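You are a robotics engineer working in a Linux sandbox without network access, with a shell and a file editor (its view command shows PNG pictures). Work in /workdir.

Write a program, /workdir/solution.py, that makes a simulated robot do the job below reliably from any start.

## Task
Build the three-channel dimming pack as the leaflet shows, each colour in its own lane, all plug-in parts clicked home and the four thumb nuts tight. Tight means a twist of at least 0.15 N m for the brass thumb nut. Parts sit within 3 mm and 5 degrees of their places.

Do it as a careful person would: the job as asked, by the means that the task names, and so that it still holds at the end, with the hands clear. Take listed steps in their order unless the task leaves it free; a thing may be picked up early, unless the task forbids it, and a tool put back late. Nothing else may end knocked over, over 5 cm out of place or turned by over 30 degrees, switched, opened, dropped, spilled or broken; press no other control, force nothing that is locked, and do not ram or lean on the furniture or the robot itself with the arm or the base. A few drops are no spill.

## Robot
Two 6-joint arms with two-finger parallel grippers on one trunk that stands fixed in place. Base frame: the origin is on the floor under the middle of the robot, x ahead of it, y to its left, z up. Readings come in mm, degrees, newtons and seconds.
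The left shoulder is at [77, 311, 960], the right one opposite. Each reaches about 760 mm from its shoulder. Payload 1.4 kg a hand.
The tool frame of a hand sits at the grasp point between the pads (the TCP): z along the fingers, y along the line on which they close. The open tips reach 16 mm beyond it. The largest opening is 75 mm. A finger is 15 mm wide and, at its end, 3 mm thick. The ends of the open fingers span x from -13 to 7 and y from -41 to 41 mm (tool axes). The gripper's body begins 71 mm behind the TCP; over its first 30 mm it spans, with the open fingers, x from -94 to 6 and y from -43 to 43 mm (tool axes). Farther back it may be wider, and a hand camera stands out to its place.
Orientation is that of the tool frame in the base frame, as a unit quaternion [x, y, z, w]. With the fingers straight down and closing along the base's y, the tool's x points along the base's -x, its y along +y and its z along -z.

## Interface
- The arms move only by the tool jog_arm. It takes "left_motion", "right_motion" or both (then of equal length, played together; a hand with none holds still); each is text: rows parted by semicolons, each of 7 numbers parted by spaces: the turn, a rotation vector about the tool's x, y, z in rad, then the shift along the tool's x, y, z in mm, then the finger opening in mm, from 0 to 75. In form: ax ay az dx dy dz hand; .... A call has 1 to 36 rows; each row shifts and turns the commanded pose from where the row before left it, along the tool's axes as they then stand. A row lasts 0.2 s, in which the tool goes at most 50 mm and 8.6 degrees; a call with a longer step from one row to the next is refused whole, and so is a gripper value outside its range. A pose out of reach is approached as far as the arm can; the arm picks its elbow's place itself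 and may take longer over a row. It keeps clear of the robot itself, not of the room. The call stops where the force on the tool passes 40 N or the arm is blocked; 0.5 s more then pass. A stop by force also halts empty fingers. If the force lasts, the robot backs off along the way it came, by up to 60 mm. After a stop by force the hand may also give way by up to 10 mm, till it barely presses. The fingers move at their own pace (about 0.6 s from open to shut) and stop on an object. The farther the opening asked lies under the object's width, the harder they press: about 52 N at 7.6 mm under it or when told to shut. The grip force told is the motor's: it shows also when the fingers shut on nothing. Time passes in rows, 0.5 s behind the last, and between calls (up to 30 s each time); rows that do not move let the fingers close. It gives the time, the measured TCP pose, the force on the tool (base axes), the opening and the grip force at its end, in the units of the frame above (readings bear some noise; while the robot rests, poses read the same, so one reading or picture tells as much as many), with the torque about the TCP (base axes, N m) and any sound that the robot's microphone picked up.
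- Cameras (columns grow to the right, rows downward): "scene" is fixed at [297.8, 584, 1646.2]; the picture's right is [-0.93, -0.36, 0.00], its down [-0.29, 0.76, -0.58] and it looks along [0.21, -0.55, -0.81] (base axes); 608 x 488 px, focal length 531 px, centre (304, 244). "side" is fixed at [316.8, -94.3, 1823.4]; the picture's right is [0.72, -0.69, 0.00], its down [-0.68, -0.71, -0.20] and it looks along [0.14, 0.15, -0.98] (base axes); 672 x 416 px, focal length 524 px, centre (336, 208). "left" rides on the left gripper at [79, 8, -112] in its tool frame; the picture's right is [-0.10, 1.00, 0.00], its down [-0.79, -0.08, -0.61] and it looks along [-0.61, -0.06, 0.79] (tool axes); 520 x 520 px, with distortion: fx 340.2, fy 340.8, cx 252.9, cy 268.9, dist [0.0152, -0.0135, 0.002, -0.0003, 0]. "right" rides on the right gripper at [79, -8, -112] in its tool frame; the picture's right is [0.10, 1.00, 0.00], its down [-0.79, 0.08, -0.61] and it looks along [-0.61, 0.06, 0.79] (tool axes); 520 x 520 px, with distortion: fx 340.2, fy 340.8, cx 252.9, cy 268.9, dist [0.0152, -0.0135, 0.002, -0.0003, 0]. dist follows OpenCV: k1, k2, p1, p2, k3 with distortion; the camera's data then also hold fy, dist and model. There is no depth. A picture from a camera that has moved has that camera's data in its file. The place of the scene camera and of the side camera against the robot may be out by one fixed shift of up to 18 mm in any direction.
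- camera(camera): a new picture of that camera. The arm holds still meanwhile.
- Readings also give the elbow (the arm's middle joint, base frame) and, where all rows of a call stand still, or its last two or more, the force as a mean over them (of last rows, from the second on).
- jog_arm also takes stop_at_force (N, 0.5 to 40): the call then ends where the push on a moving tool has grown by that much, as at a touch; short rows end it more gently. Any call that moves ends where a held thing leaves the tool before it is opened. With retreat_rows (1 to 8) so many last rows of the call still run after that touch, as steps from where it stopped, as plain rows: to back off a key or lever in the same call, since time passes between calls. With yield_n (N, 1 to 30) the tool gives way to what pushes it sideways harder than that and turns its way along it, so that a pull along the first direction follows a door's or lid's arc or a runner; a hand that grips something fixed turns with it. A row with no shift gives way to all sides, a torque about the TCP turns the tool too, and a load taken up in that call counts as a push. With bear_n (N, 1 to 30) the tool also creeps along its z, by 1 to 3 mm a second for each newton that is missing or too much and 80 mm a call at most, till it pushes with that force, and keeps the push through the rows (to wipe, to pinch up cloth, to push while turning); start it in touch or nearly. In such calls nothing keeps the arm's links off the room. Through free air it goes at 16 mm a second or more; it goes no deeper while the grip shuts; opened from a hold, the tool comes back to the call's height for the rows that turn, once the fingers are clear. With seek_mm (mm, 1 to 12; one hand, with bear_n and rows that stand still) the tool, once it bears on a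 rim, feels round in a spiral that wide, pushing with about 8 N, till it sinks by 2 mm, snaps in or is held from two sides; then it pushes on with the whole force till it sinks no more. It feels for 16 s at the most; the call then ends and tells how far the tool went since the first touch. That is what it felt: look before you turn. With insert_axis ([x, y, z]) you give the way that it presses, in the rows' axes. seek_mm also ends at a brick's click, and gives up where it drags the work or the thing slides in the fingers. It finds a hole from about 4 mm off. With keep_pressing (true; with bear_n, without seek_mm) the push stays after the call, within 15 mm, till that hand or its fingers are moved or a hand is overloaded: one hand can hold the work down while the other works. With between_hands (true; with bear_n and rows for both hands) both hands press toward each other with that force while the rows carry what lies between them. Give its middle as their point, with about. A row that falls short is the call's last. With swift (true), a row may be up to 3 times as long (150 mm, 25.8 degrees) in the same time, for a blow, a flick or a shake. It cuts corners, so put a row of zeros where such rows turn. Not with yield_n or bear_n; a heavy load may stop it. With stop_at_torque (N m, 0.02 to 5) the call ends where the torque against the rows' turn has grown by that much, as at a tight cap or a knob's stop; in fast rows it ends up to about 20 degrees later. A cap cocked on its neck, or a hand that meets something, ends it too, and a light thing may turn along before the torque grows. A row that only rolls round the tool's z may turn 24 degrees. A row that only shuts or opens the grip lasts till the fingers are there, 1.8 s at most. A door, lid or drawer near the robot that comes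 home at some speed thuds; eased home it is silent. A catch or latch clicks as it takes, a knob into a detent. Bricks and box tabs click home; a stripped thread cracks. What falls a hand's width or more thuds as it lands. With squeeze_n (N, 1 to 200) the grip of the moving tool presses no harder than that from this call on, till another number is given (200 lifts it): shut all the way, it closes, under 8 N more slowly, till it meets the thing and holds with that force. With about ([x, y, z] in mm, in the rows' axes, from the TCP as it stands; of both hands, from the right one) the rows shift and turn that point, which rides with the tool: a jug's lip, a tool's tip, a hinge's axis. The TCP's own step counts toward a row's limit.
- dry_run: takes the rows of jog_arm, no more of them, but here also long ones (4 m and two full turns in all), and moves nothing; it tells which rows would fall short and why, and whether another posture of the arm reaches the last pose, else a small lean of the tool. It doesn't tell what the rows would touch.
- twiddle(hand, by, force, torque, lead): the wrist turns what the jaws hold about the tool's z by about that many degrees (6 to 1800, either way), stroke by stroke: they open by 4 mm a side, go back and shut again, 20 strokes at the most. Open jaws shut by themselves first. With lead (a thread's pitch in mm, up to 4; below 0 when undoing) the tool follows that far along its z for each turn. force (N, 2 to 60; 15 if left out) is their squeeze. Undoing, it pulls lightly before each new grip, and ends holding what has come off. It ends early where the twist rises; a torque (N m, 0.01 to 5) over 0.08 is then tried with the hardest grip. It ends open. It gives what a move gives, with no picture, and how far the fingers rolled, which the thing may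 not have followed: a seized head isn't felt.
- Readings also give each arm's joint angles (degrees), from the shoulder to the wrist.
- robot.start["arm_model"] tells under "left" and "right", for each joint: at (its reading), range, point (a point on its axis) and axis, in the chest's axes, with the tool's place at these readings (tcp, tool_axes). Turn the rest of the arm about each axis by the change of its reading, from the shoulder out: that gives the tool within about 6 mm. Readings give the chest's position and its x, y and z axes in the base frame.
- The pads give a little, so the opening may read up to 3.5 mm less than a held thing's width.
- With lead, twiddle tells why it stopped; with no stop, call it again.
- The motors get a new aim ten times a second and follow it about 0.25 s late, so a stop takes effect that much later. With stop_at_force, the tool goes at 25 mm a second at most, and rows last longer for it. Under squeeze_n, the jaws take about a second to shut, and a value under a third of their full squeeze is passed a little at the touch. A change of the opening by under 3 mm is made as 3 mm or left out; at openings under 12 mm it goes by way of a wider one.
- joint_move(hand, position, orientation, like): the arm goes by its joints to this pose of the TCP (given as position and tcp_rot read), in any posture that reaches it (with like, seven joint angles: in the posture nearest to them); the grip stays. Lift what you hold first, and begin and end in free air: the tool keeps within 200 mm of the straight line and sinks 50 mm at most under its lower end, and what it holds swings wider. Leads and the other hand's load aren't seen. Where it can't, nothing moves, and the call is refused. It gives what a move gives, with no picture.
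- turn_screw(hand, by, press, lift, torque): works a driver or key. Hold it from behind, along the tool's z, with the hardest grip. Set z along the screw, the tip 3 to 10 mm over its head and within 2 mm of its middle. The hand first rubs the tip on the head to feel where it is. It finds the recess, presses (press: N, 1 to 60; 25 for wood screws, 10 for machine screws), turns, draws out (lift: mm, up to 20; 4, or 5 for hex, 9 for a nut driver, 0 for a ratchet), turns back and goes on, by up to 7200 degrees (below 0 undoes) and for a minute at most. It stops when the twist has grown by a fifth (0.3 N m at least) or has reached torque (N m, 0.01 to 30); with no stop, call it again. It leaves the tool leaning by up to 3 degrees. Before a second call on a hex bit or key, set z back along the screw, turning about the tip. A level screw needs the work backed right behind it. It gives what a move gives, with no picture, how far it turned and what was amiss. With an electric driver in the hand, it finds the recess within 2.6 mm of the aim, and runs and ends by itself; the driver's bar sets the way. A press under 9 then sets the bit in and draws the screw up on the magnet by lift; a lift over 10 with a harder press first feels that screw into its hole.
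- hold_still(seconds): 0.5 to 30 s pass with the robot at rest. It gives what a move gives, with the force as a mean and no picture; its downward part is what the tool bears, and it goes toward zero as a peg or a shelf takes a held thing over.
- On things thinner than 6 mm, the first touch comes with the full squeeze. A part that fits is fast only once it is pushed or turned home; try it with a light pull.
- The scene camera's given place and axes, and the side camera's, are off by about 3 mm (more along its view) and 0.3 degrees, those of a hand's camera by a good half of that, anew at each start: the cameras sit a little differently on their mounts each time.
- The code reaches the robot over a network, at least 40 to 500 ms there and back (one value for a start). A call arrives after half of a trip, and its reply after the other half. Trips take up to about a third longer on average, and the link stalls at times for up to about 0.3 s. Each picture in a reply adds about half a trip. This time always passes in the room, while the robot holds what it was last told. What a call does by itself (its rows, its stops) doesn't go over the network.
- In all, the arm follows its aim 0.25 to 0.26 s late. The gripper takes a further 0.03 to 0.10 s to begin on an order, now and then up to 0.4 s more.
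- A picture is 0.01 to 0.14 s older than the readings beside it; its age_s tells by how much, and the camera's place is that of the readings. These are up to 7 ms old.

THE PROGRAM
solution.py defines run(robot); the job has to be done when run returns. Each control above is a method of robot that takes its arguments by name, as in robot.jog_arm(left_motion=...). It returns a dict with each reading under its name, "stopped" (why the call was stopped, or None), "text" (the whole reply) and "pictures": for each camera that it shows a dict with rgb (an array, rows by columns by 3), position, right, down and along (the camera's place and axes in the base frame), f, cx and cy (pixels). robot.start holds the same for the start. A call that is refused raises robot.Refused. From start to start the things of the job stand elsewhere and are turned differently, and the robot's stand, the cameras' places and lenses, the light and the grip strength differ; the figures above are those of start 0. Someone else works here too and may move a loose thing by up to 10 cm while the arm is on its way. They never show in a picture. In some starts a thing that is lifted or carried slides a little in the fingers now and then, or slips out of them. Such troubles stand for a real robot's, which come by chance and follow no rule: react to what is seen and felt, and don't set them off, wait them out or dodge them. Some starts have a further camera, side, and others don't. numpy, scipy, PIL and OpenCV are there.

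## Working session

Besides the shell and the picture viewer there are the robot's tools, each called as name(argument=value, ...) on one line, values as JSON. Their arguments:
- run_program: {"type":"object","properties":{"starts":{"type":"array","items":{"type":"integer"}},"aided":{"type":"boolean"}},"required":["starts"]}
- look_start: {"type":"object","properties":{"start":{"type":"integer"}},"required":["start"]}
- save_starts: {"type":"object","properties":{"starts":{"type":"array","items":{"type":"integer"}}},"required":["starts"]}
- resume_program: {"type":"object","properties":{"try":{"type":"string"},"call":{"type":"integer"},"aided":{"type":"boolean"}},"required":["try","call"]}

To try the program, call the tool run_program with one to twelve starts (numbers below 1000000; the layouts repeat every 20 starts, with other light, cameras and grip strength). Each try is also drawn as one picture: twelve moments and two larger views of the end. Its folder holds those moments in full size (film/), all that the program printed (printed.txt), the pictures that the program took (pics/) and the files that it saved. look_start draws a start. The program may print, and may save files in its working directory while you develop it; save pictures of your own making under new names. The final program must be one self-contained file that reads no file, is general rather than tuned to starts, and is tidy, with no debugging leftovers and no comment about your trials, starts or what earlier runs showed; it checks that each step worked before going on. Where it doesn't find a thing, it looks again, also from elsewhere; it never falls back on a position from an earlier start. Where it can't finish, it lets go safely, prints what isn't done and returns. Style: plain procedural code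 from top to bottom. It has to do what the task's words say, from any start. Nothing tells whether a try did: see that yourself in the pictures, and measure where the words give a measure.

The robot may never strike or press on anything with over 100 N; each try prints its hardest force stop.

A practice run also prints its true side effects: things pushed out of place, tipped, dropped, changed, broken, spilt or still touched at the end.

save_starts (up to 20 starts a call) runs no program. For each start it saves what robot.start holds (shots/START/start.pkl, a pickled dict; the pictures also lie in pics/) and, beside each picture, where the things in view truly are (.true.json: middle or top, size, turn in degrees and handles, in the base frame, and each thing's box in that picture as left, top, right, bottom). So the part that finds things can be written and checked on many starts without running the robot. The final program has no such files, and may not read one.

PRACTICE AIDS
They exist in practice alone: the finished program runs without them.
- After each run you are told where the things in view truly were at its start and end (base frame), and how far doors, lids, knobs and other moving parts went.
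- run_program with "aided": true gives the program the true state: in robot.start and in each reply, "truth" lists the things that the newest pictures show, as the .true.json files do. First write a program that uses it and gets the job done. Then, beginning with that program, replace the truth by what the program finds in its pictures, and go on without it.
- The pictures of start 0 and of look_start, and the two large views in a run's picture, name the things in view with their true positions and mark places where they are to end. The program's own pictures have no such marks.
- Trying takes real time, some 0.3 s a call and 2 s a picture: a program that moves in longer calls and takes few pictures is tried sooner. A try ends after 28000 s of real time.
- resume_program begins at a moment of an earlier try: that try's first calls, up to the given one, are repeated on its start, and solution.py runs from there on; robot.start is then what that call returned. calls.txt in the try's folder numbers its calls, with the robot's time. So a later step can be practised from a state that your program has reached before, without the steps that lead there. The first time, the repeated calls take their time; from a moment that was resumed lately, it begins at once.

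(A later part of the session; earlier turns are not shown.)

```bash
cd /workdir; ls; ls src dev; wc -l src/*; cat src/10_head.py src/20_arm.py src/30_motion.py
```

```text
dev
pics
runs
shots
solution.py
src
start0
tmp
dev:
__pycache__
build.py
cal0.py
close.sh
draw.py
env.py
fing.py
geo1.py
geo2.py
hooks.py
kin.py
lib0.py
lst.py
mont.py
plot.py
sfm.py
sheet.py
t1.py
t10.py
t11.py
t12.py
t13.py
t14.py
t15.py
t16.py
t17.py
t18.py
t19.py
t2.py
t20.py
t21.py
t3.py
t4.py
t5.py
t6.py
t7.py
t8.py
t9.py
tcase.py
tclose.py
tfind.py
tmat.py
tparts.py
tplan.py
tplate.py
tune.py
vis0.py
x1.py
x2.py

src:
10_head.py
20_arm.py
30_motion.py
40_shapes.py
45_models.py
50_vision.py
55_room.py
60_calib.py
65_find.py
68_stock.py
70_grasp.py
   95 src/10_head.py
   94 src/20_arm.py
  104 src/30_motion.py
   58 src/40_shapes.py
   75 src/45_models.py
  133 src/50_vision.py
  145 src/55_room.py
  138 src/60_calib.py
  196 src/65_find.py
   94 src/68_stock.py
  143 src/70_grasp.py
 1275 total
"""Builds the three-channel dimming pack.

The hand cameras do the measuring. Sightings of the fixed case calibrate each arm, shape models fitted to the
pictures give the pose of every part, and a small search finds grasps (with regrasps on the mat where a part lies
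the wrong way). Lengths are in mm and angles in radians; poses are 4 x 4 matrices in the base frame.
"""
import itertools
import math

import cv2
import numpy as np
from scipy.optimize import least_squares
from scipy.spatial import ConvexHull
from scipy.spatial.transform import Rotation

DEG = math.pi / 180
UP = np.array([0., 0., 1.])
DOWN = np.diag([-1., 1., -1.])
HANDS = ('left', 'right')

state = {}


class Trouble(Exception):
    """A step did not go as planned."""


# ---------------------------------------------------------------------------------------------------- geometry

def about(axis, angle):
    """Rotation about a coordinate axis (0, 1 or 2); the angle may be an array."""
    i, j = (axis + 1) % 3, (axis + 2) % 3
    turn = np.zeros(np.shape(angle) + (3, 3))
    turn[..., axis, axis] = 1
    turn[..., i, i] = turn[..., j, j] = np.cos(angle)
    turn[..., j, i] = np.sin(angle)
    turn[..., i, j] = -np.sin(angle)
    return turn


def rotation(vector):
    return Rotation.from_rotvec(np.array(vector, float)).as_matrix()


def rotation_vector(turn):
    return Rotation.from_matrix(turn).as_rotvec()


def frame(position=(0, 0, 0), turn=np.eye(3)):
    position = np.asarray(position, float)
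    pose = np.zeros(np.broadcast_shapes(position.shape[:-1], turn.shape[:-2]) + (4, 4))
    pose[..., :3, :3], pose[..., :3, 3], pose[..., 3, 3] = turn, position, 1
    return pose


def inverse(pose):
    back = np.swapaxes(pose[..., :3, :3], -1, -2)
    return frame(-(back @ pose[..., :3, 3:])[..., 0], back)


def carry(pose, points):
    """Points given in a frame, seen from outside it."""
    return np.asarray(points, float) @ np.swapaxes(pose[..., :3, :3], -1, -2) + pose[..., None, :3, 3]


def nudged(pose, step):
    """The pose shifted by step[:3] and turned about its own origin by step[3:], both in outer axes."""
    step = np.asarray(step, float)
    return frame(pose[..., :3, 3] + step[..., :3], rotation(step[..., 3:]) @ pose[..., :3, :3])


def step_between(start, end):
    """The step for which nudged(start, step) is end."""
    turn = rotation_vector(end[..., :3, :3] @ np.swapaxes(start[..., :3, :3], -1, -2))
    return np.concatenate([end[..., :3, 3] - start[..., :3, 3], turn], -1)


def raised(pose, height):
    return frame(pose[..., :3, 3] + np.multiply.outer(height, UP), pose[..., :3, :3])


def unit(vector):
    return vector / np.maximum(np.linalg.norm(vector, axis=-1, keepdims=True), 1e-9)


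def spread(shift, turn):
    """Covariance of a step, from its deviations in mm and degrees."""
    return np.diag(np.r_[np.ones(3) * shift, np.ones(3) * turn * DEG] ** 2)


def tool_turn(yaw, tilt):
    """Fingers down, then leaned forward (camera low) by tilt and turned about the vertical by yaw."""
    return about(2, yaw) @ about(1, -tilt) @ DOWN


# ---------------------------------------------------------------------------------------------------- arm model

SHOULDER = {'left': np.array([60., 300., 960.]), 'right': np.array([60., -300., 960.])}
SHOULDER_OFFSET, UPPER_ARM, FOREARM, WRIST_LINK = 20., 264., np.array([245., 0., 60.]), 74.
WRIST_TO_TCP = np.array([44., 0., 166.3])
JOINT_LOW = np.array([-140, -87, -61, -177, -86, -117]) * DEG
JOINT_HIGH = np.array([140, 117, 84, -3, 86, 117]) * DEG
STIFFNESS = np.array([80., 80., 80., 10., 10., 10.]) * 1000
FRICTION = np.array([.28, .45, .3, .3, .3, .35]) * DEG
BACKLASH = .13 * DEG
LINK_WEIGHTS = np.array([12., 9., 4.5, 4., 7.])


def arm_chain(hand, joints):
    """Tool pose, a point on each joint axis, and the axes. At zero the upper arm stands and the fingers hang."""
    swing = about(2, joints[..., 0])
    upper, fore, wrist = (swing @ about(1, joints[..., 1:k].sum(-1)) for k in (2, 3, 4))
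    bent = wrist @ about(0, joints[..., 4])
    turn = bent @ about(2, joints[..., 5]) @ DOWN
    shoulder = SHOULDER[hand] + SHOULDER_OFFSET * swing[..., 0]
    elbow = shoulder + UPPER_ARM * upper[..., 2]
    knuckle = elbow + fore @ FOREARM
    centre = knuckle - WRIST_LINK * wrist[..., 2]
    points = np.stack([SHOULDER[hand] + 0 * shoulder, shoulder, elbow, knuckle, centre, centre], -2)
    axes = np.stack([swing[..., 2], swing[..., 1], swing[..., 1], swing[..., 1], wrist[..., 0], bent[..., 2]], -2)
    return frame(centre + turn @ WRIST_TO_TCP, turn), points, axes


def arm_pose(hand, joints):
    return arm_chain(hand, joints)[0]


def arm_joints(hand, pose, least_bend=1.):
    """Joints for a tool pose. A pose beyond reach is drawn in towards the shoulder, at its own height."""
    centre = pose[..., :3, 3] - pose[..., :3, :3] @ WRIST_TO_TCP - SHOULDER[hand]
    swing = np.arctan2(centre[..., 1], centre[..., 0])
    rest = about(2, -swing) @ pose[..., :3, :3] @ DOWN
    pitch = np.arctan2(rest[..., 0, 2], rest[..., 2, 2])
    out = np.hypot(centre[..., 0], centre[..., 1]) - SHOULDER_OFFSET + WRIST_LINK * np.sin(pitch)
    up = centre[..., 2] + WRIST_LINK * np.cos(pitch)
    length, crook = np.linalg.norm(FOREARM), math.atan2(FOREARM[0], FOREARM[2])
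    cosine = (out ** 2 + up ** 2 - UPPER_ARM ** 2 - length ** 2) / (2 * UPPER_ARM * length)
    bend = np.arccos(np.clip(cosine, -1, math.cos(least_bend * DEG)))
    along, across = UPPER_ARM + length * np.cos(bend), length * np.sin(bend)
    lean = np.arccos(np.clip(up / np.hypot(along, across), -1, 1)) - np.arctan2(across, along)
    return np.stack([swing, lean, bend - crook, pitch - lean - bend + crook, -np.arcsin(np.clip(rest[..., 1, 2], -1, 1)),
                     np.arctan2(rest[..., 1, 0], rest[..., 1, 1])], -1)


def arm_jacobian(hand, joints, point=None):
    """Step of a point on the tool (the TCP by default) for each radian of each joint."""
    pose, points, axes = arm_chain(hand, joints)
    point = pose[:3, 3] if point is None else point
    return np.vstack([np.cross(axes, point - points).T, axes.T])


def gravity_torques(hand, joints):
    pose, points, axes = arm_chain(hand, joints)
    gripper = carry(pose, [[-44, 0, -90]])
    masses = np.concatenate([(points[..., 1:4, :] + points[..., 2:5, :]) / 2, points[..., 5:, :], gripper], -2)
    borne = (np.arange(5) >= np.arange(6)[:, None] - 1) * LINK_WEIGHTS
    levers = borne @ masses - borne.sum(1)[:, None] * points
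    return (np.cross(levers, -UP) * axes).sum(-1) / 1000


def joint_errors(hand, joints, terms=None):
    """How far the joints truly lie from their readings: an offset and a sag under gravity."""
    terms = state[hand]['terms'] if terms is None else terms
    return terms[:6] + terms[6:12] * gravity_torques(hand, joints)


def camera_mount(hand, terms=None):
    terms = state[hand]['terms'] if terms is None else terms
    return nudged(state[hand]['mount'], terms[12:18])


def true_pose(hand, joints, terms=None):
    terms = state[hand]['terms'] if terms is None else terms
    return frame(terms[18:]) @ arm_pose(hand, joints + joint_errors(hand, joints, terms))


def readings_for(hand, pose):
    """The joint readings at which the tool truly has this pose."""
    joints = arm_joints(hand, frame(-state[hand]['terms'][18:]) @ pose, 18.)
    return np.clip(joints - joint_errors(hand, joints - joint_errors(hand, joints)), JOINT_LOW, JOINT_HIGH)


def joint_slack(hand, pose):
    """The least room, in degrees, that any joint has left at a pose; negative where it can't be reached."""
    true = arm_joints(hand, frame(-state[hand]['terms'][18:]) @ pose)
    read = true - joint_errors(hand, true)
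    return np.minimum(np.minimum(read - JOINT_LOW, JOINT_HIGH - read).min(-1), true[..., 2] - JOINT_LOW[2] - 3 * DEG) / DEG


# ---------------------------------------------------------------------------------------------------- moving

def reading(hand, name):
    return state['reply'][f'{hand}_{name}']


def read_pose(hand):
    return frame(reading(hand, 'position'), Rotation.from_quat(reading(hand, 'tcp_rot')).as_matrix())


def read_joints(hand):
    """The joints as read, but for the first: it bears no weight, so its link trails the motor by the backlash."""
    return np.r_[state[hand]['swing'], arm_joints(hand, read_pose(hand))[1:]]


def take_reply(reply):
    state['reply'] = reply
    for hand in HANDS:
        motor = arm_joints(hand, read_pose(hand))[0]
        state[hand]['swing'] = np.clip(state[hand].get('swing', motor), motor - BACKLASH, motor + BACKLASH)


def tool_pose(hand):
    return true_pose(hand, read_joints(hand))


def heard(sound):
    return sound in state['reply']['text'].lower()


def play(hand, aims, gaps=None, **options):
    """Commands one joint aim a row. Tells whether the rows ran through."""
    arm = state[hand]
    gaps = [arm['gap']] * len(aims) if gaps is None else gaps
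    poses = arm_pose(hand, np.vstack([arm['aim'], np.clip(aims, JOINT_LOW, JOINT_HIGH)]))
    steps = inverse(poses[:-1]) @ poses[1:]
    rows = [' '.join(f'{value:.5f}' for value in (*rotation_vector(step[:3, :3]), *step[:3, 3], gap))
            for step, gap in zip(steps, gaps)]
    for first in range(0, len(rows), 36):
        take_reply(state['robot'].jog_arm(**{hand + '_motion': '; '.join(rows[first:first + 36])}, **options))
        if state['reply']['stopped']:
            arm.update(aim=np.clip(read_joints(hand), JOINT_LOW, JOINT_HIGH), gap=gaps[first], anchored=False)
            return False
    arm.update(aim=arm_joints(hand, poses[-1]), gap=gaps[-1])
    return True


def paced(hand, corners, pace=1.):
    """Rows through joint aims, eased in and out, at a share of the top speed."""
    corners = np.clip(corners, JOINT_LOW, JOINT_HIGH)
    fine = np.vstack([np.linspace(a, b, 12, endpoint=False) for a, b in zip(corners, corners[1:])] + [corners[-1]])
    poses = arm_pose(hand, fine)
    steps = step_between(poses[:-1], poses[1:])
    effort = np.maximum(np.linalg.norm(steps[:, :3], axis=1) / 46, np.linalg.norm(steps[:, 3:], axis=1) / (8 * DEG))
    clock = np.r_[0, np.cumsum(effort / pace + 1e-9)]
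    speeds = np.ones(math.ceil(clock[-1] + 1))
    speeds[[0, -1]] = .5
    marks = np.cumsum(speeds) / speeds.sum() * clock[-1]
    return np.column_stack([np.interp(marks, clock, column) for column in fine.T])


def straight(hand, start, end):
    """Joint readings along a straight line of the tool."""
    step = step_between(start, end)
    count = math.ceil(max(np.linalg.norm(step[:3]) / 12, np.linalg.norm(step[3:]) / (4 * DEG), 1))
    return readings_for(hand, nudged(start, np.linspace(0, 1, count + 1)[1:, None] * step))


def follow(hand, corners, pace=1., gap=None):
    """Takes the arm through joint readings, aiming past them by its droop and friction."""
    arm = state[hand]
    corners = np.vstack([read_joints(hand), corners])
    drag, aims = arm['aim'] - corners[0] - arm['droop'], [arm['aim']]
    for before, after in zip(corners, corners[1:]):
        share = np.minimum(np.abs(after - before) / (.15 * DEG), 1)
        drag = (1 - share) * np.clip(drag, -FRICTION, FRICTION) + share * FRICTION * np.sign(after - before)
        aims.append(after + arm['droop'] + drag)
    rows = paced(hand, aims, pace)
    if not play(hand, rows, None if gap is None else [gap] * len(rows)):
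        raise Trouble(f'the {hand} arm was stopped: {state["reply"]["stopped"]}')
    miss = corners[-1] - read_joints(hand)
    if np.abs(miss).max() > 8 * DEG:
        arm.update(aim=np.clip(read_joints(hand), JOINT_LOW, JOINT_HIGH), anchored=False)
        raise Trouble(f'the {hand} arm fell short of its goal')
    arm['droop'] = np.clip(arm['droop'] + .4 * np.clip(miss, -DEG, DEG), -2 * DEG, 2 * DEG)


def anchor(hand):
    """Makes the commanded pose known, in free air."""
    joints = np.clip(read_joints(hand) + state[hand]['droop'], JOINT_LOW + 2 * DEG, JOINT_HIGH - 2 * DEG)
    pose = arm_pose(hand, joints)
    side = 1 if hand == 'left' else -1
    like = np.insert(joints / DEG * [-side, 1, 1, 1, side, side] + [0, 0, 90, 90, 90, 0], 2, 0)
    take_reply(state['robot'].joint_move(hand=hand, position=pose[:3, 3].tolist(), like=like.tolist(),
                                         orientation=Rotation.from_matrix(pose[:3, :3]).as_quat().tolist()))
    state[hand].update(aim=joints, anchored=True)


def set_gap(hand, gap, **options):
    """Moves the fingers and gives the opening that they reach."""
    play(hand, [state[hand]['aim']], [float(np.clip(gap, 0, 75))], **options)
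    return reading(hand, 'finger_gap')
```

```bash
cd /workdir; cat src/40_shapes.py src/45_models.py src/50_vision.py
```

```text
# ---------------------------------------------------------------------------------------------------- shapes

def rectangle(length, width, z, x=0., y=0.):
    """Corners of a level rectangle that is length long in x and width wide in y."""
    return np.array([[x + i * length / 2, y + j * width / 2, z] for i, j in ((1, 1), (-1, 1), (-1, -1), (1, -1))])


def circle(radius, z, x=0., y=0., count=20):
    angles = np.arange(count) * 2 * math.pi / count
    return np.column_stack([x + radius * np.cos(angles), y + radius * np.sin(angles), np.full(count, float(z))])


def block(length, width, bottom, top, x=0., y=0.):
    return np.vstack([rectangle(length, width, bottom, x, y), rectangle(length, width, top, x, y)])


def drum(radius, bottom, top, x=0., y=0., count=20):
    return np.vstack([circle(radius, bottom, x, y, count), circle(radius, top, x, y, count)])


def loop(points):
    return np.vstack([points, points[:1]])


def make_shape(solids, lines=(), screens=(), spacing=3.):
    """A model from convex solids (whose edges show), drawn lines, and convex screens (which only hide things)."""
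    planes, first, edges = [], [], []
    for index, points in enumerate([*solids, *screens]):
        hull = ConvexHull(points)
        first.append(len(planes))
        planes.extend(np.unique(hull.equations.round(4), axis=0))
        for face, others in enumerate(hull.neighbors if index < len(solids) else []):
            for other in others[others > face]:
                normals = hull.equations[[face, other], :3]
                ends = points[np.intersect1d(hull.simplices[face], hull.simplices[other])]
                if normals[0] @ normals[1] < .9995:
                    edges.append((*ends, normals if normals[0] @ normals[1] > .75 else np.zeros((2, 3))))
    edges += [(a, b, np.zeros((2, 3))) for line in lines for a, b in zip(line, line[1:])]
    samples = []
    for a, b, normals in edges:
        count = max(1, round(np.linalg.norm(b - a) / spacing))
        samples += [(a + (b - a) * (k + .5) / count, unit(b - a), normals) for k in range(count)]
    at, along, sides = (np.array(column) for column in zip(*samples))
    return dict(solids=[*solids, *screens], corners=np.vstack([*solids, *screens]), planes=np.array(planes),
                first=first, at=at, along=along, sides=sides)


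def blocks_sight(shape, pose, eye, points, swell):
    """Which of the points the shape, swollen by so many mm, hides from the eye."""
    eye, points = (eye - pose[:3, 3]) @ pose[:3, :3], (points - pose[:3, 3]) @ pose[:3, :3]
    normals = shape['planes'][:, :3]
    rates = (points - eye) @ normals.T + 1e-9
    shares = (swell - shape['planes'][:, 3] - normals @ eye) / rates
    enter = np.maximum.reduceat(np.where(rates < 0, shares, 0), shape['first'], 1)
    leave = np.minimum.reduceat(np.where(rates > 0, shares, 1), shape['first'], 1)
    return (np.maximum(enter, 0) < np.minimum(leave, 1)).any(1)


# ---------------------------------------------------------------------------------------------------- the kit

LANES = (62., 0., -62.)
STUDS = [(x, y) for x in (53., -53.) for y in (103., -103.)]
SOCKETS = {'outlet': (37., 28., 34.), 'fuse': (1., 12., 24.), 'dimmer': (-35., 30., 36.)}
BOARD_Z, RIM, STUD_TOP, POST, CASE_FOOT, MAT_DROP, TABLE_DROP = 761., 26.3, 36.3, 6.8, 5., 10., 21.


def case_shape():
    """The open case. Its origin is the middle of the board; x points away from the dimmers' side."""
    lines, screens = [], []
    for side in (-1, 1):
        screens += [block(2.7, 232, -CASE_FOOT, RIM, x=side * 64.65), block(132, 2.7, -CASE_FOOT, RIM, y=side * 114.65)]
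        for inset, z in ((.1, RIM), (2.75, RIM), (4.3, 0), (.1, -CASE_FOOT)):
            lines += [np.array([[side * (66 - inset), y, z] for y in (-108, 108)]),
                      np.array([[x, side * (116 - inset), z] for x in (-58, 58)])]
    for (x, length, width), y in itertools.product(SOCKETS.values(), LANES):
        lines += [loop(rectangle(length + 2 * out, width + 2 * out, z, x, y))
                  for out, z in ((.25, 0), (.25, 4.7), (1.75, 6.8), (3.4, 6.8), (3.4, 0))]
        for side in (-1, 1):
            screens += [np.vstack([block(3.1, width + 6.8, 0, 4.7, x + side * (length / 2 + 1.85), y),
                                   rectangle(1.6, width + 6.8, 6.8, x + side * (length / 2 + 2.6), y)]),
                        np.vstack([block(length + 6.8, 3.1, 0, 4.7, x, y + side * (width / 2 + 1.85)),
                                   rectangle(length + 6.8, 1.6, 6.8, x, y + side * (width / 2 + 2.6))])]
    screens += [drum(radius, 0, top, x, y, 6) for x, y in STUDS for radius, top in ((5.5, RIM), (3.3, STUD_TOP))]
    return make_shape([], lines, screens, 5.)


FINGER = np.array([[14.5, -5, 2.6], [12, -8, 2.8], [4, -15, 3.7], [-3, -23, 4.9], [-10, -32, 6.2], [-18, -43, 9],
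                   [-29, -62, 13.6], [-38, -96, 17.3], [-71, -96, 25]])
FINGER_EDGE = 6.5


def finger_slices(gap):
    """Both fingers as convex slices; FINGER holds a height, how far the blade reaches back there, and its thickness."""
    return [np.array([[x, side * (gap / 2 + y), z] for z, back, thick in pair for x in (FINGER_EDGE, back)
                      for y in (0, thick)]) for side in (-1, 1) for pair in zip(FINGER, FINGER[1:])]


def gripper_shape(gap):
    if ('gripper', gap) not in state:
        state['gripper', gap] = make_shape([block(104, 104, -130, -69, x=-44)], screens=finger_slices(gap), spacing=99)
    return state['gripper', gap]


def plate_shape():
    """The face plate. Its origin is the middle of its top."""
    solids, lines = [block(132, 232, -3, 0)], [loop(circle(3.7, 0, x, y, 12)) for x, y in STUDS]
    for y in LANES:
        lines += [loop(circle(radius, 0, -35, y, count)) for radius, count in ((20.2, 32), (16.65, 32), (4.3, 12))]
        lines += [loop(rectangle(30, 36, 0, 37, y))]
        solids += [np.vstack([drum(5, 0, POST - .8, 1, y), circle(4.2, POST, 1, y)])]
    return make_shape(solids, lines, [block(52, 6.2, 0, 28, 7, y) for y in (-31, 31)], 4.)


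def kind(colours, size, solids, lines=(), marks=(), body=1, round_body=False):
    """A kind of part, centred on its body. Marks are spots that stand out on its top or bottom face."""
    return dict(colours=colours, size=np.array(size, float), shape=make_shape(solids, lines, spacing=2.),
                body=np.vstack(solids[:body]), marks=np.array(marks, float).reshape(-1, 3), round=round_body)


LANE_COLOURS = ('red', 'green', 'blue')
COLOURS = (*LANE_COLOURS, 'yellow', 'white')
CASE, PLATE = case_shape(), plate_shape()
KINDS = {
    'outlet': kind(['white'], (28, 34, 32), [block(27.8, 33.8, -16, 16)],
                   [loop(rectangle(8.9, 2.3, 16, 0, y)) for y in (-6.3, 6.3)], [(0, -6.3, 16), (0, 6.3, 16)]),
    'fuse': kind(['yellow'], (12, 24, 22), [block(11.6, 23.7, -10.85, 10.85)], marks=[(0, -7, 11.2), (0, 7, 11.2)]),
    'dimmer': kind(LANE_COLOURS, (30, 36, 24), [block(29.5, 35.5, -11.8, 11.8), drum(3, 11.8, 33.5)], marks=[(0, 0, 14)]),
    'nut': kind(['yellow'], (24, 24, 9), [drum(11.9, -4.5, 4.5, count=28), drum(7.1, -8.5, -4.5)],
                [loop(circle(3.9, z, count=12)) for z in (-8.5, 4.5)], [(0, 0, 4.5), (0, 0, -8.5)], 2, True),
    'lens': kind(LANE_COLOURS, (17, 17, 8), [np.vstack([circle(8.3, -4)] + [
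        circle(8.3 * math.cos(angle), 4 + 5.6 * math.sin(angle)) for angle in np.arange(0, 90, 20) * DEG])], round_body=True),
    'knob': kind(LANE_COLOURS, (26, 26, 18), [drum(13, -9, 9, count=28)], marks=[(0, 0, -9)], round_body=True),
}
# ---------------------------------------------------------------------------------------------------- pictures

VIEW_SHIFT = 1.6


def picture_pose(picture):
    turn = Rotation.from_matrix(np.column_stack([picture['right'], picture['down'], picture['along']])).as_matrix()
    return frame(picture['position'], turn)


def make_view(picture, hand=None):
    smooth = cv2.GaussianBlur(picture['rgb'].astype(np.float32), (0, 0), .7)
    view = dict(image=smooth.round().astype(np.uint8),
                slopes=[cv2.Scharr(smooth, -1, *way).round().astype(np.int16) for way in ((1, 0), (0, 1))],
                focal=np.array([picture['f'], picture.get('fy', picture['f'])]), hand=hand, camera=picture_pose(picture),
                centre=np.array([picture['cx'], picture['cy']]), lens=np.array(picture.get('dist', [0.] * 5), float))
    if hand:
        view.update(joints=read_joints(hand), gap=reading(hand, 'finger_gap'))
        place_view(view)
    return view


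def place_view(view):
    """Sets a hand camera's view where the present calibration puts it."""
    view['tool'] = true_pose(view['hand'], view['joints'])
    view['camera'] = view['tool'] @ camera_mount(view['hand'])


def look(camera):
    return make_view(state['robot'].camera(camera=camera)['pictures'][camera], camera if camera in HANDS else None)


def project(view, points):
    local = (points - view['camera'][:3, 3]) @ view['camera'][:3, :3]
    flat = local[..., :2] / np.maximum(local[..., 2:], 1)
    k1, k2, p1, p2, _ = view['lens']
    square = np.minimum((flat ** 2).sum(-1, keepdims=True), 2)
    bent = flat * (1 + k1 * square + k2 * square ** 2 + 2 * flat @ [[p2], [p1]]) + square * [p2, p1]
    return bent * view['focal'] + view['centre']


def rays(view, pixels):
    lens = np.array([[view['focal'][0], 0, view['centre'][0]], [0, view['focal'][1], view['centre'][1]], [0, 0, 1]])
    flat = cv2.undistortPoints(np.array(pixels, float).reshape(-1, 1, 2), lens, view['lens']).reshape(-1, 2)
    return unit(np.column_stack([flat, np.ones(len(flat))]) @ view['camera'][:3, :3].T)


def on_level(view, pixels, z):
    ways = rays(view, pixels)
    return view['camera'][:3, 3] + ways * (z - view['camera'][2, 3]) / np.minimum(ways[:, 2:], -.02)


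def sample(image, pixels):
    """Picture values at an array of pixel positions."""
    flat = np.asarray(pixels, np.float32).reshape(-1, pixels.shape[-2], 2)
    values = cv2.remap(image, flat, None, cv2.INTER_CUBIC, borderMode=cv2.BORDER_REPLICATE)
    return values.astype(np.float32).reshape(pixels.shape[:-1] + image.shape[2:])


def in_sight(view, points, blockers=(), swell=1.):
    """Which points lie in the picture, behind neither the hand nor one of the (shape, pose) blockers."""
    pixels = project(view, points)
    seen = ((pixels > 3) & (pixels < np.array(view['image'].shape[1::-1]) - 4)).all(-1)
    if view['hand']:
        blockers = [*blockers, (gripper_shape(round(view['gap'])), view['tool'])]
    for shape, pose in blockers:
        seen[seen] = ~blocks_sight(shape, pose, view['camera'][:3, 3], points[seen], swell)
    return seen


def edge_evidence(view, shape, pose, blockers, reach):
    """For each visible edge sample: how a step of the pose moves it, and the picture's edges near it."""
    eye, axes = view['camera'][:3, 3], view['camera'][:3, :3]
    facing = (shape['sides'] * (carry(inverse(pose), [eye]) - shape['at'])[:, None]).sum(-1)
    index = np.flatnonzero(facing[:, 0] * facing[:, 1] <= 0)
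    at, along = carry(pose, shape['at'][index]), shape['along'][index] @ pose[:3, :3].T
    seen = (np.abs((unit(at - eye) * along).sum(1)) < .96) & in_sight(view, at, blockers)
    seen[seen] = ~blocks_sight(shape, pose, eye, at[seen], -.12)
    if seen.sum() < 6:
        return None
    at, along, index = at[seen], along[seen], index[seen]
    pixels = project(view, at)
    tangent = unit(project(view, at + along) - pixels)
    normal = tangent[:, ::-1] * [1, -1]
    offsets = np.arange(-reach - .5, reach + .6, .5)
    probes = pixels[:, None] + normal[:, None] * offsets[:, None]
    slopes = np.stack([sample(slope, probes) for slope in view['slopes']], -1) / 32
    across, lengthwise = (np.linalg.norm((slopes * way[:, None, None]).sum(-1), axis=-1) for way in (normal, tangent))
    left, middle, right = across[:, :-2], across[:, 1:-1], across[:, 2:]
    strength = np.where((middle > left) & (middle >= right), np.maximum(middle - 1.5 * lengthwise[:, 1:-1], 0), 0)
    peaks = offsets[1:-1] + .25 * (left - right) / np.minimum(left - 2 * middle + right, -1e-6)
    best = np.argsort(-strength, 1)[:, :2 + int(reach / 3)]
    strength, peaks = np.take_along_axis(strength, best, 1), np.take_along_axis(np.clip(peaks, -99, 99), best, 1)
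    local = (at - eye) @ axes
    pull = np.column_stack([normal, -(normal * local[:, :2]).sum(1) / local[:, 2]]) / local[:, 2:] @ axes.T
    pull *= view['focal'][0]
    return np.hstack([pull, np.cross(at - pose[:3, 3], pull)]), peaks, strength ** 2 / (strength ** 2 + 25), index


def fit_edges(views, shape, pose, prior, blockers=(), reaches=(8, 3), tries=1):
    """The pose, near the given one, at which the shape's edges fall on the pictures' edges.

    Gives a dict with the pose, the information that the pictures hold on it, the number of samples in sight and the
    share of them that match. Each of several views may be a little shifted; the dict holds these shifts, too.
    """
    start, extra = pose, 3 * len(views) * (len(views) > 1)
    firmness = np.diag(np.r_[np.zeros(6), np.full(extra, VIEW_SHIFT ** -2)])
    firmness[:6, :6] = np.linalg.inv(prior)
    for stage, reach in enumerate(reaches):
        found = [(k, edge_evidence(view, shape, pose, blockers, reach)) for k, view in enumerate(views)]
        found = [(k, *evidence) for k, evidence in found if evidence]
        if not found:
            return dict(pose=start, information=np.zeros((6, 6)), count=0, match=0., shifts=np.zeros((len(views), 3)))
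        moves = np.vstack([np.hstack([move, np.kron(np.arange(extra // 3) == k, move[:, :3])]) for k, move, *_ in found])
        peaks, weights = (np.vstack([entry[column] for entry in found]) for column in (2, 3))
        home = np.r_[step_between(pose, start), np.zeros(extra)]
        steps = np.zeros((tries if stage == 0 else 1, 6 + extra))
        steps[1:, :6] = np.random.default_rng(0).multivariate_normal(np.zeros(6), prior, len(steps) - 1)
        worth = min(1, 60 * len(found) / len(moves))
        for blur in np.geomspace(reach / (3 if len(steps) > 1 else 2), .6, 9):
            belief = weights * np.exp(-.5 * ((peaks - (steps @ moves.T)[..., None]) / blur) ** 2)
            total = belief.sum(-1) + 1e-9
            trust = total / (total + .15) * worth / max(blur / 2, .4) ** 2
            information = moves.T @ (trust[..., None] * moves)
            wanted = (trust * (belief * peaks).sum(-1) / total) @ moves + firmness @ home
            steps = np.linalg.solve(information + firmness, wanted[..., None])[..., 0]
        best = np.argmax(worth * np.log(total + .15).sum(1) - .5 * ((steps - home) @ firmness * (steps - home)).sum(1))
        pose = nudged(pose, steps[best, :6])
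    return dict(pose=pose, information=information[best, :6, :6], count=len(moves),
                match=float(np.minimum(total[best] / .6, 1).mean()),
                shifts=steps[best, 6:].reshape(-1, 3) if extra else np.zeros((1, 3)))
```

```bash
cd /workdir; cat src/55_room.py src/60_calib.py
```

```text
# ---------------------------------------------------------------------------------------------------- finding a way

MAP_CORNER, MAP_SIZE = np.array([0., -900.]), (1000, 1700)
HEADROOM = 62.
TABLE = block(700, 1200, -99, -TABLE_DROP, 100)
MAT = block(310, 758, -TABLE_DROP, -MAT_DROP, -45.5, -8)
SURROUNDINGS = [block(900, 200, -99, 900, 0, -690), block(300, 300, -99, 40, 210, 585),
                *(block(100, 480, -99, 60 * k - 20, 145 + 20 * k, -10) for k in range(1, 7))]


def hand_points(gap):
    """Points on the outside of the gripper, its camera and the wrist, in the tool frame."""
    lengths = np.r_[0, np.cumsum(np.linalg.norm(np.diff(FINGER[:, :2], axis=0), axis=1))]
    back = np.column_stack([np.interp(np.arange(0, lengths[-1] - 15, 6), lengths, column) for column in FINGER.T])
    front = [(z, FINGER_EDGE, np.interp(-z, -FINGER[:, 0], FINGER[:, 2])) for z in np.arange(FINGER[0, 0], -70, -7)]
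    fingers = [[x, side * (gap / 2 + y), z] for z, x, thick in [*back, *front] for side in (-1, 1) for y in (0, thick)]
    body = [[x, y, z] for x in (-96, 8) for y in np.linspace(-48, 48, 7) for z in (-71, -100)]
    camera = [[x, y, z] for x, z in ((88, -105), (99, -120), (70, -118), (50, -120), (28, -120)) for y in (-18, -6, 6, 18)]
    return np.vstack([fingers, body, camera, circle(45, -170, -44, count=6), circle(45, -250, -44, count=6)])


def height_map(things, swell=2):
    """The top of everything over each mm of the floor plan, for (solids, pose) pairs on the station."""
    tops = np.full(MAP_SIZE, 600, np.float32)
    placed = [carry(pose, points) for solids, pose in things for points in solids]
    for points in sorted(placed, key=lambda points: points[:, 2].max()):
        outline = cv2.convexHull(np.round((points[:, :2] - MAP_CORNER)[:, ::-1] * 8).astype(np.int32))
        cv2.fillConvexPoly(tops, outline, float(points[:, 2].max()), shift=3)
    return cv2.dilate(tops, cv2.getStructuringElement(cv2.MORPH_ELLIPSE, (2 * swell + 1,) * 2))


def clearance(tops, poses, points):
    """How high the points of each pose stay over the map."""
    placed = carry(poses, points)
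    cells = np.clip(np.rint(placed[..., :2] - MAP_CORNER).astype(int), 0, np.array(MAP_SIZE) - 1)
    return (placed[..., 2] - tops[cells[..., 0], cells[..., 1]]).min(-1)


def fixtures():
    """What stays where it is: table, mat, wall, cloth, leaflet and case."""
    if 'case' not in state:
        return [([TABLE], frame([500, 0, BOARD_Z]))]
    return [([TABLE, MAT, *SURROUNDINGS, block(132, 232, -9, 0), *CASE['solids']], state['case'])]


def obstacles(without=()):
    return fixtures() + [(part['shape']['solids'], part['pose']) for part in state['parts']
                         if not any(part is other for other in without)]


def moving_points(hand):
    """The gripper with what it holds."""
    points, held = hand_points(state[hand]['gap']), state[hand].get('held')
    return np.vstack([points, carry(held['grip'], held['shape']['corners'])]) if held else points


def overhead(pose, points):
    """The pose, lifted where needed so that the points pass over everything on the mat."""
    return raised(pose, max(0., BOARD_Z + HEADROOM - carry(pose, points)[:, 2].min()))


def travel(hand, goal, gap=None, pace=1.):
    """Takes the tool straight up, across and straight down to the goal."""
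    if not state[hand]['anchored']:
        rise(hand)
    start, points = tool_pose(hand), moving_points(hand)
    tops = height_map(obstacles(), 8)
    for extra in (0, 25, 50, 90, 140):
        lift, drop = raised(overhead(start, points), extra), raised(overhead(goal, points), extra)
        across = np.linspace(readings_for(hand, lift), readings_for(hand, drop), 24)
        if clearance(tops, true_pose(hand, across[2:-2]), points).min() > 8:
            break
    follow(hand, np.vstack([straight(hand, start, lift), across, straight(hand, drop, goal)]), pace, gap)


def rise(hand):
    """Lifts the tool clear of the work, and makes its commanded pose known if a stop has lost it."""
    start = tool_pose(hand)
    follow(hand, straight(hand, start, overhead(raised(start, 10.), moving_points(hand))), .5)
    if not state[hand]['anchored']:
        anchor(hand)


def nudge(hand, step, pace=.5):
    """Shifts the commanded pose by a small step, taking up the first joint's backlash."""
    arm = state[hand]
    aim = arm_joints(hand, nudged(arm_pose(hand, arm['aim']), step))
    swing = aim[0] - arm['aim'][0]
    slack = arm['swing'] - arm_joints(hand, read_pose(hand))[0] + BACKLASH * np.sign(swing)
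    aim[0] += slack * min(1, abs(swing) / (.04 * DEG)) ** 2
    if not play(hand, paced(hand, [arm['aim'], aim], pace)):
        raise Trouble(f'the {hand} arm was stopped: {state["reply"]["stopped"]}')


def settle(hand, goal, within=.5, rounds=6):
    """Creeps up on a goal close by. Gives the distance that is left."""
    for attempt in range(rounds + 1):
        error = step_between(tool_pose(hand), goal)
        askew = np.linalg.norm(error[3:]) > .6 * DEG
        if attempt == rounds or np.linalg.norm(error[:3]) < within and not askew:
            return np.linalg.norm(error[:3])
        nudge(hand, np.r_[.9 * error[:3], .8 * askew * error[3:]])


def park(hand):
    side = 1 if hand == 'left' else -1
    pose = frame(SHOULDER[hand] + [205, side * 115, 50], tool_turn(side * 20 * DEG, 0))
    if np.linalg.norm(tool_pose(hand)[:3, 3] - pose[:3, 3]) > 40:
        travel(hand, pose)


def take_turn(hand):
    """Clears the other arm away so that this one can work."""
    park(HANDS[1 - HANDS.index(hand)])


def bearing(hand, point):
    return math.atan2(point[1] - SHOULDER[hand][1], point[0] - SHOULDER[hand][0])


def viewpoint(hand, target, heading, slant, distance, row=125):
    """The reachable tool pose nearest to the wish that shows the target at a row in the picture's middle."""
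    turns, slants, ranges = (grid.ravel() for grid in np.meshgrid(
        np.arange(-180, 180, 10) * DEG, np.arange(-10, 71, 5) * DEG, distance * np.array([1, 1.15, 1.35, 1.6])))
    mount = camera_mount(hand)
    ray = mount[:3, :3] @ unit(np.array([0, (row - 269) / 340, 1]))
    poses = frame(target, tool_turn(heading + turns, slants - math.atan2(-ray[0], ray[2])))
    poses = poses @ frame(-mount[:3, 3] - ranges[:, None] * ray)
    cost = np.abs(turns) * (.3 + math.sin(abs(slant))) + np.abs(slants - slant) + np.log(ranges / distance)
    order = np.argsort(cost)
    order = order[joint_slack(hand, poses[order]) > 4][:200]
    order = order[clearance(height_map(obstacles(), 10), poses[order], moving_points(hand)) > 20]
    order = order[carry(poses[order], moving_points(hand))[..., 2].min(-1) > BOARD_Z + 45]
    return (poses[order[0]], cost[order[0]]) if len(order) else (None, math.inf)


def look_at(hand, target, heading, slant, distance, gap=None):
    """A view of the target, or None if the arm can't get one."""
    pose = viewpoint(hand, target, heading, slant, distance)[0]
    if pose is None:
        return None
    travel(hand, pose, gap)
    return look(hand)


# ---------------------------------------------------------------------------------------------------- calibration

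USUAL_TERMS = np.r_[0, -.65, np.zeros(5), .05, .035, .4, .48, np.zeros(10)] * DEG
TERM_SPREAD = np.r_[np.array([.5, .4, .6, 2.5, 1.5, 3, .005, .015, .02, .08, .08, .005]) * DEG,
                    1.7, 1.2, 1.5, np.full(3, .2 * DEG), 10, 5, 4]
PLAY = np.array([.06, .05, .05, .1, .12, .13]) * DEG


def case_pose(numbers):
    return frame([*numbers[:2], BOARD_Z], about(2, numbers[2]))


def sighting_errors(numbers, hand, joints, seen):
    """Steps from the case to where an arm's sightings put it. The numbers hold both arms' terms and the case's place."""
    terms = numbers[21 * HANDS.index(hand):][:21]
    return step_between(case_pose(numbers[42:]), true_pose(hand, joints, terms) @ camera_mount(hand, terms) @ seen)


def recalibrate():
    """Fits both arms' errors, their cameras' mounts and the place of the case to all sightings."""
    spreads, start = np.r_[TERM_SPREAD, TERM_SPREAD, 100, 100, .3], np.r_[USUAL_TERMS, USUAL_TERMS, state['numbers'][42:]]
    sightings = {hand: [np.array(column) for column in zip(*state[hand]['sightings'])] for hand in HANDS}

    def misfit(scaled):
        errors = [scaled]
        for hand in HANDS:
            if sightings[hand]:
                joints, seen, weights = sightings[hand]
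                errors.append((weights @ sighting_errors(start + scaled * spreads, hand, joints, seen)[..., None]).ravel())
        return np.concatenate(errors)

    best = least_squares(misfit, (state['numbers'] - start) / spreads, loss='soft_l1', f_scale=2., max_nfev=10, ftol=1e-4)
    state['numbers'] = start + best.x * spreads
    state['doubt'] = np.linalg.inv(best.jac.T @ best.jac) * np.outer(spreads, spreads)
    state['left']['terms'], state['right']['terms'] = state['numbers'][:21], state['numbers'][21:42]
    state['case'] = case_pose(state['numbers'][42:])


def play_spread(view, point):
    """Covariance of the step by which the joints' play shifts what a view shows at a point."""
    jacobian = arm_jacobian(view['hand'], view['joints'], point)
    return (jacobian * PLAY ** 2) @ jacobian.T + spread(.25, .04)


def case_spread(view):
    """Covariance of the step by which the case may seem displaced in a view."""
    seen = inverse(view['camera']) @ state['case']
    nudges = np.eye(45) * 1e-5
    slope = np.array([sighting_errors(state['numbers'] + nudge, view['hand'], view['joints'], seen) for nudge in nudges]) / 1e-5
    return slope.T @ state['doubt'] @ slope + play_spread(view, state['case'][:3, 3])


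def note_sighting(view, fit):
    covariance = np.linalg.inv(fit['information'] + np.linalg.inv(spread(30, 10))) + play_spread(view, fit['pose'][:3, 3])
    sightings = state[view['hand']]['sightings']
    sightings.append((view['joints'], inverse(view['camera']) @ fit['pose'], np.linalg.inv(np.linalg.cholesky(covariance))))
    del sightings[20:-25]
    recalibrate()
    place_view(view)


def guess_case(view):
    """Poses that the case may have, judged by the largest green patches."""
    red, green, blue = np.moveaxis(view['image'] + 4., -1, 0)
    mask = cv2.morphologyEx(np.uint8((green > 1.2 * red) & (green > 1.1 * blue)), cv2.MORPH_CLOSE, np.ones((7, 7)))
    outlines = sorted(cv2.findContours(mask, cv2.RETR_EXTERNAL, cv2.CHAIN_APPROX_NONE)[0], key=cv2.contourArea)
    guesses = []
    for outline in outlines[:-4:-1]:
        corners = cv2.boxPoints(cv2.minAreaRect(on_level(view, outline[:, 0], BOARD_Z + RIM / 2)[:, :2].astype(np.float32)))
        short, long = sorted((corners[1] - corners[0], corners[2] - corners[1]), key=np.linalg.norm)
        if 150 < np.linalg.norm(long) < 300 and 60 < np.linalg.norm(short) < 190:
            guesses.append(frame([*corners.mean(0), BOARD_Z], about(2, math.atan(-long[0] / (long[1] + 1e-9)))))
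    return guesses


def sight_case(view, search=False):
    """Fits the case in a view and learns from it. Tells whether it was found."""
    if search:
        fits = [fit_edges([view], CASE, guess, spread((7, 7, 10), (3, 3, 2)), (), (20, 8, 3), 80) for guess in guess_case(view)]
    else:
        prior = 2 * case_spread(view)
        reach = float(np.clip(3 + 4 * np.sqrt(np.trace(prior[:3, :3])), 6, 30).round())
        fits = [fit_edges([view], CASE, state['case'], prior, (), (reach, 6, 3)[reach < 10:], 12 if reach < 10 else 60)]
    fit = max(fits, key=lambda fit: fit['match'], default=None)
    if fit is None or fit['count'] < 300 or fit['match'] < .55:
        return False
    note_sighting(view, fit)
    return True


def find_case():
    """A rough place of the case, from a fixed camera or else from a hand held over the table."""
    for camera in ('scene', 'side'):
        if camera in state['robot'].start['pictures']:
            for guess in guess_case(look(camera)):
                return guess
    for hand, x, y in itertools.product(HANDS, (500, 380, 620), (0, -150, 150)):
        take_turn(hand)
        view = look_at(hand, [x, y, BOARD_Z], 0., 20 * DEG, 380)
        for guess in guess_case(view) if view else []:
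            return guess
    raise Trouble('the case was not found')


def calibrate(hand):
    """Looks at the case from many postures."""
    take_turn(hand)
    greys = []
    for turn, slant, distance in ((0, 15, 340), (0, 20, 270), (-45, 25, 260), (-90, 10, 270), (-30, 50, 300), (0, 62, 360),
                                  (30, 50, 240), (90, 10, 270), (45, 25, 260), (0, 0, 230), (0, 35, 200)):
        middle = state['case'][:3, 3]
        view = look_at(hand, middle, bearing(hand, middle) + turn * DEG, slant * DEG, distance)
        if view and not (state[hand]['sightings'] and sight_case(view)):
            sight_case(view, search=True)
        if view:
            beside = carry(state['case'], np.linspace([-95, -110, -MAT_DROP], [-95, 110, -MAT_DROP], 20))
            greys.extend(sample(view['image'], project(view, beside))[in_sight(view, beside)])
    if len(state[hand]['sightings']) < 5:
        raise Trouble(f'the {hand} camera could not make out the case')
    state[hand]['grey'] = np.median(greys, 0)


def begin(robot):
    state.clear()
    state.update(robot=robot, reply=robot.start, parts=[], numbers=np.r_[USUAL_TERMS, USUAL_TERMS, np.zeros(3)])
    for hand in HANDS:
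        mount = inverse(read_pose(hand)) @ picture_pose(robot.start['pictures'][hand])
        state[hand] = dict(terms=USUAL_TERMS, droop=np.zeros(6), gap=75., mount=mount, sightings=[])
    take_reply(robot.start)
    for hand in HANDS:
        anchor(hand)
        park(hand)
    state['case'] = find_case()
    state['numbers'][42:] = [*state['case'][:2, 3], rotation_vector(state['case'][:3, :3])[2]]
    for hand in HANDS:
        calibrate(hand)
```

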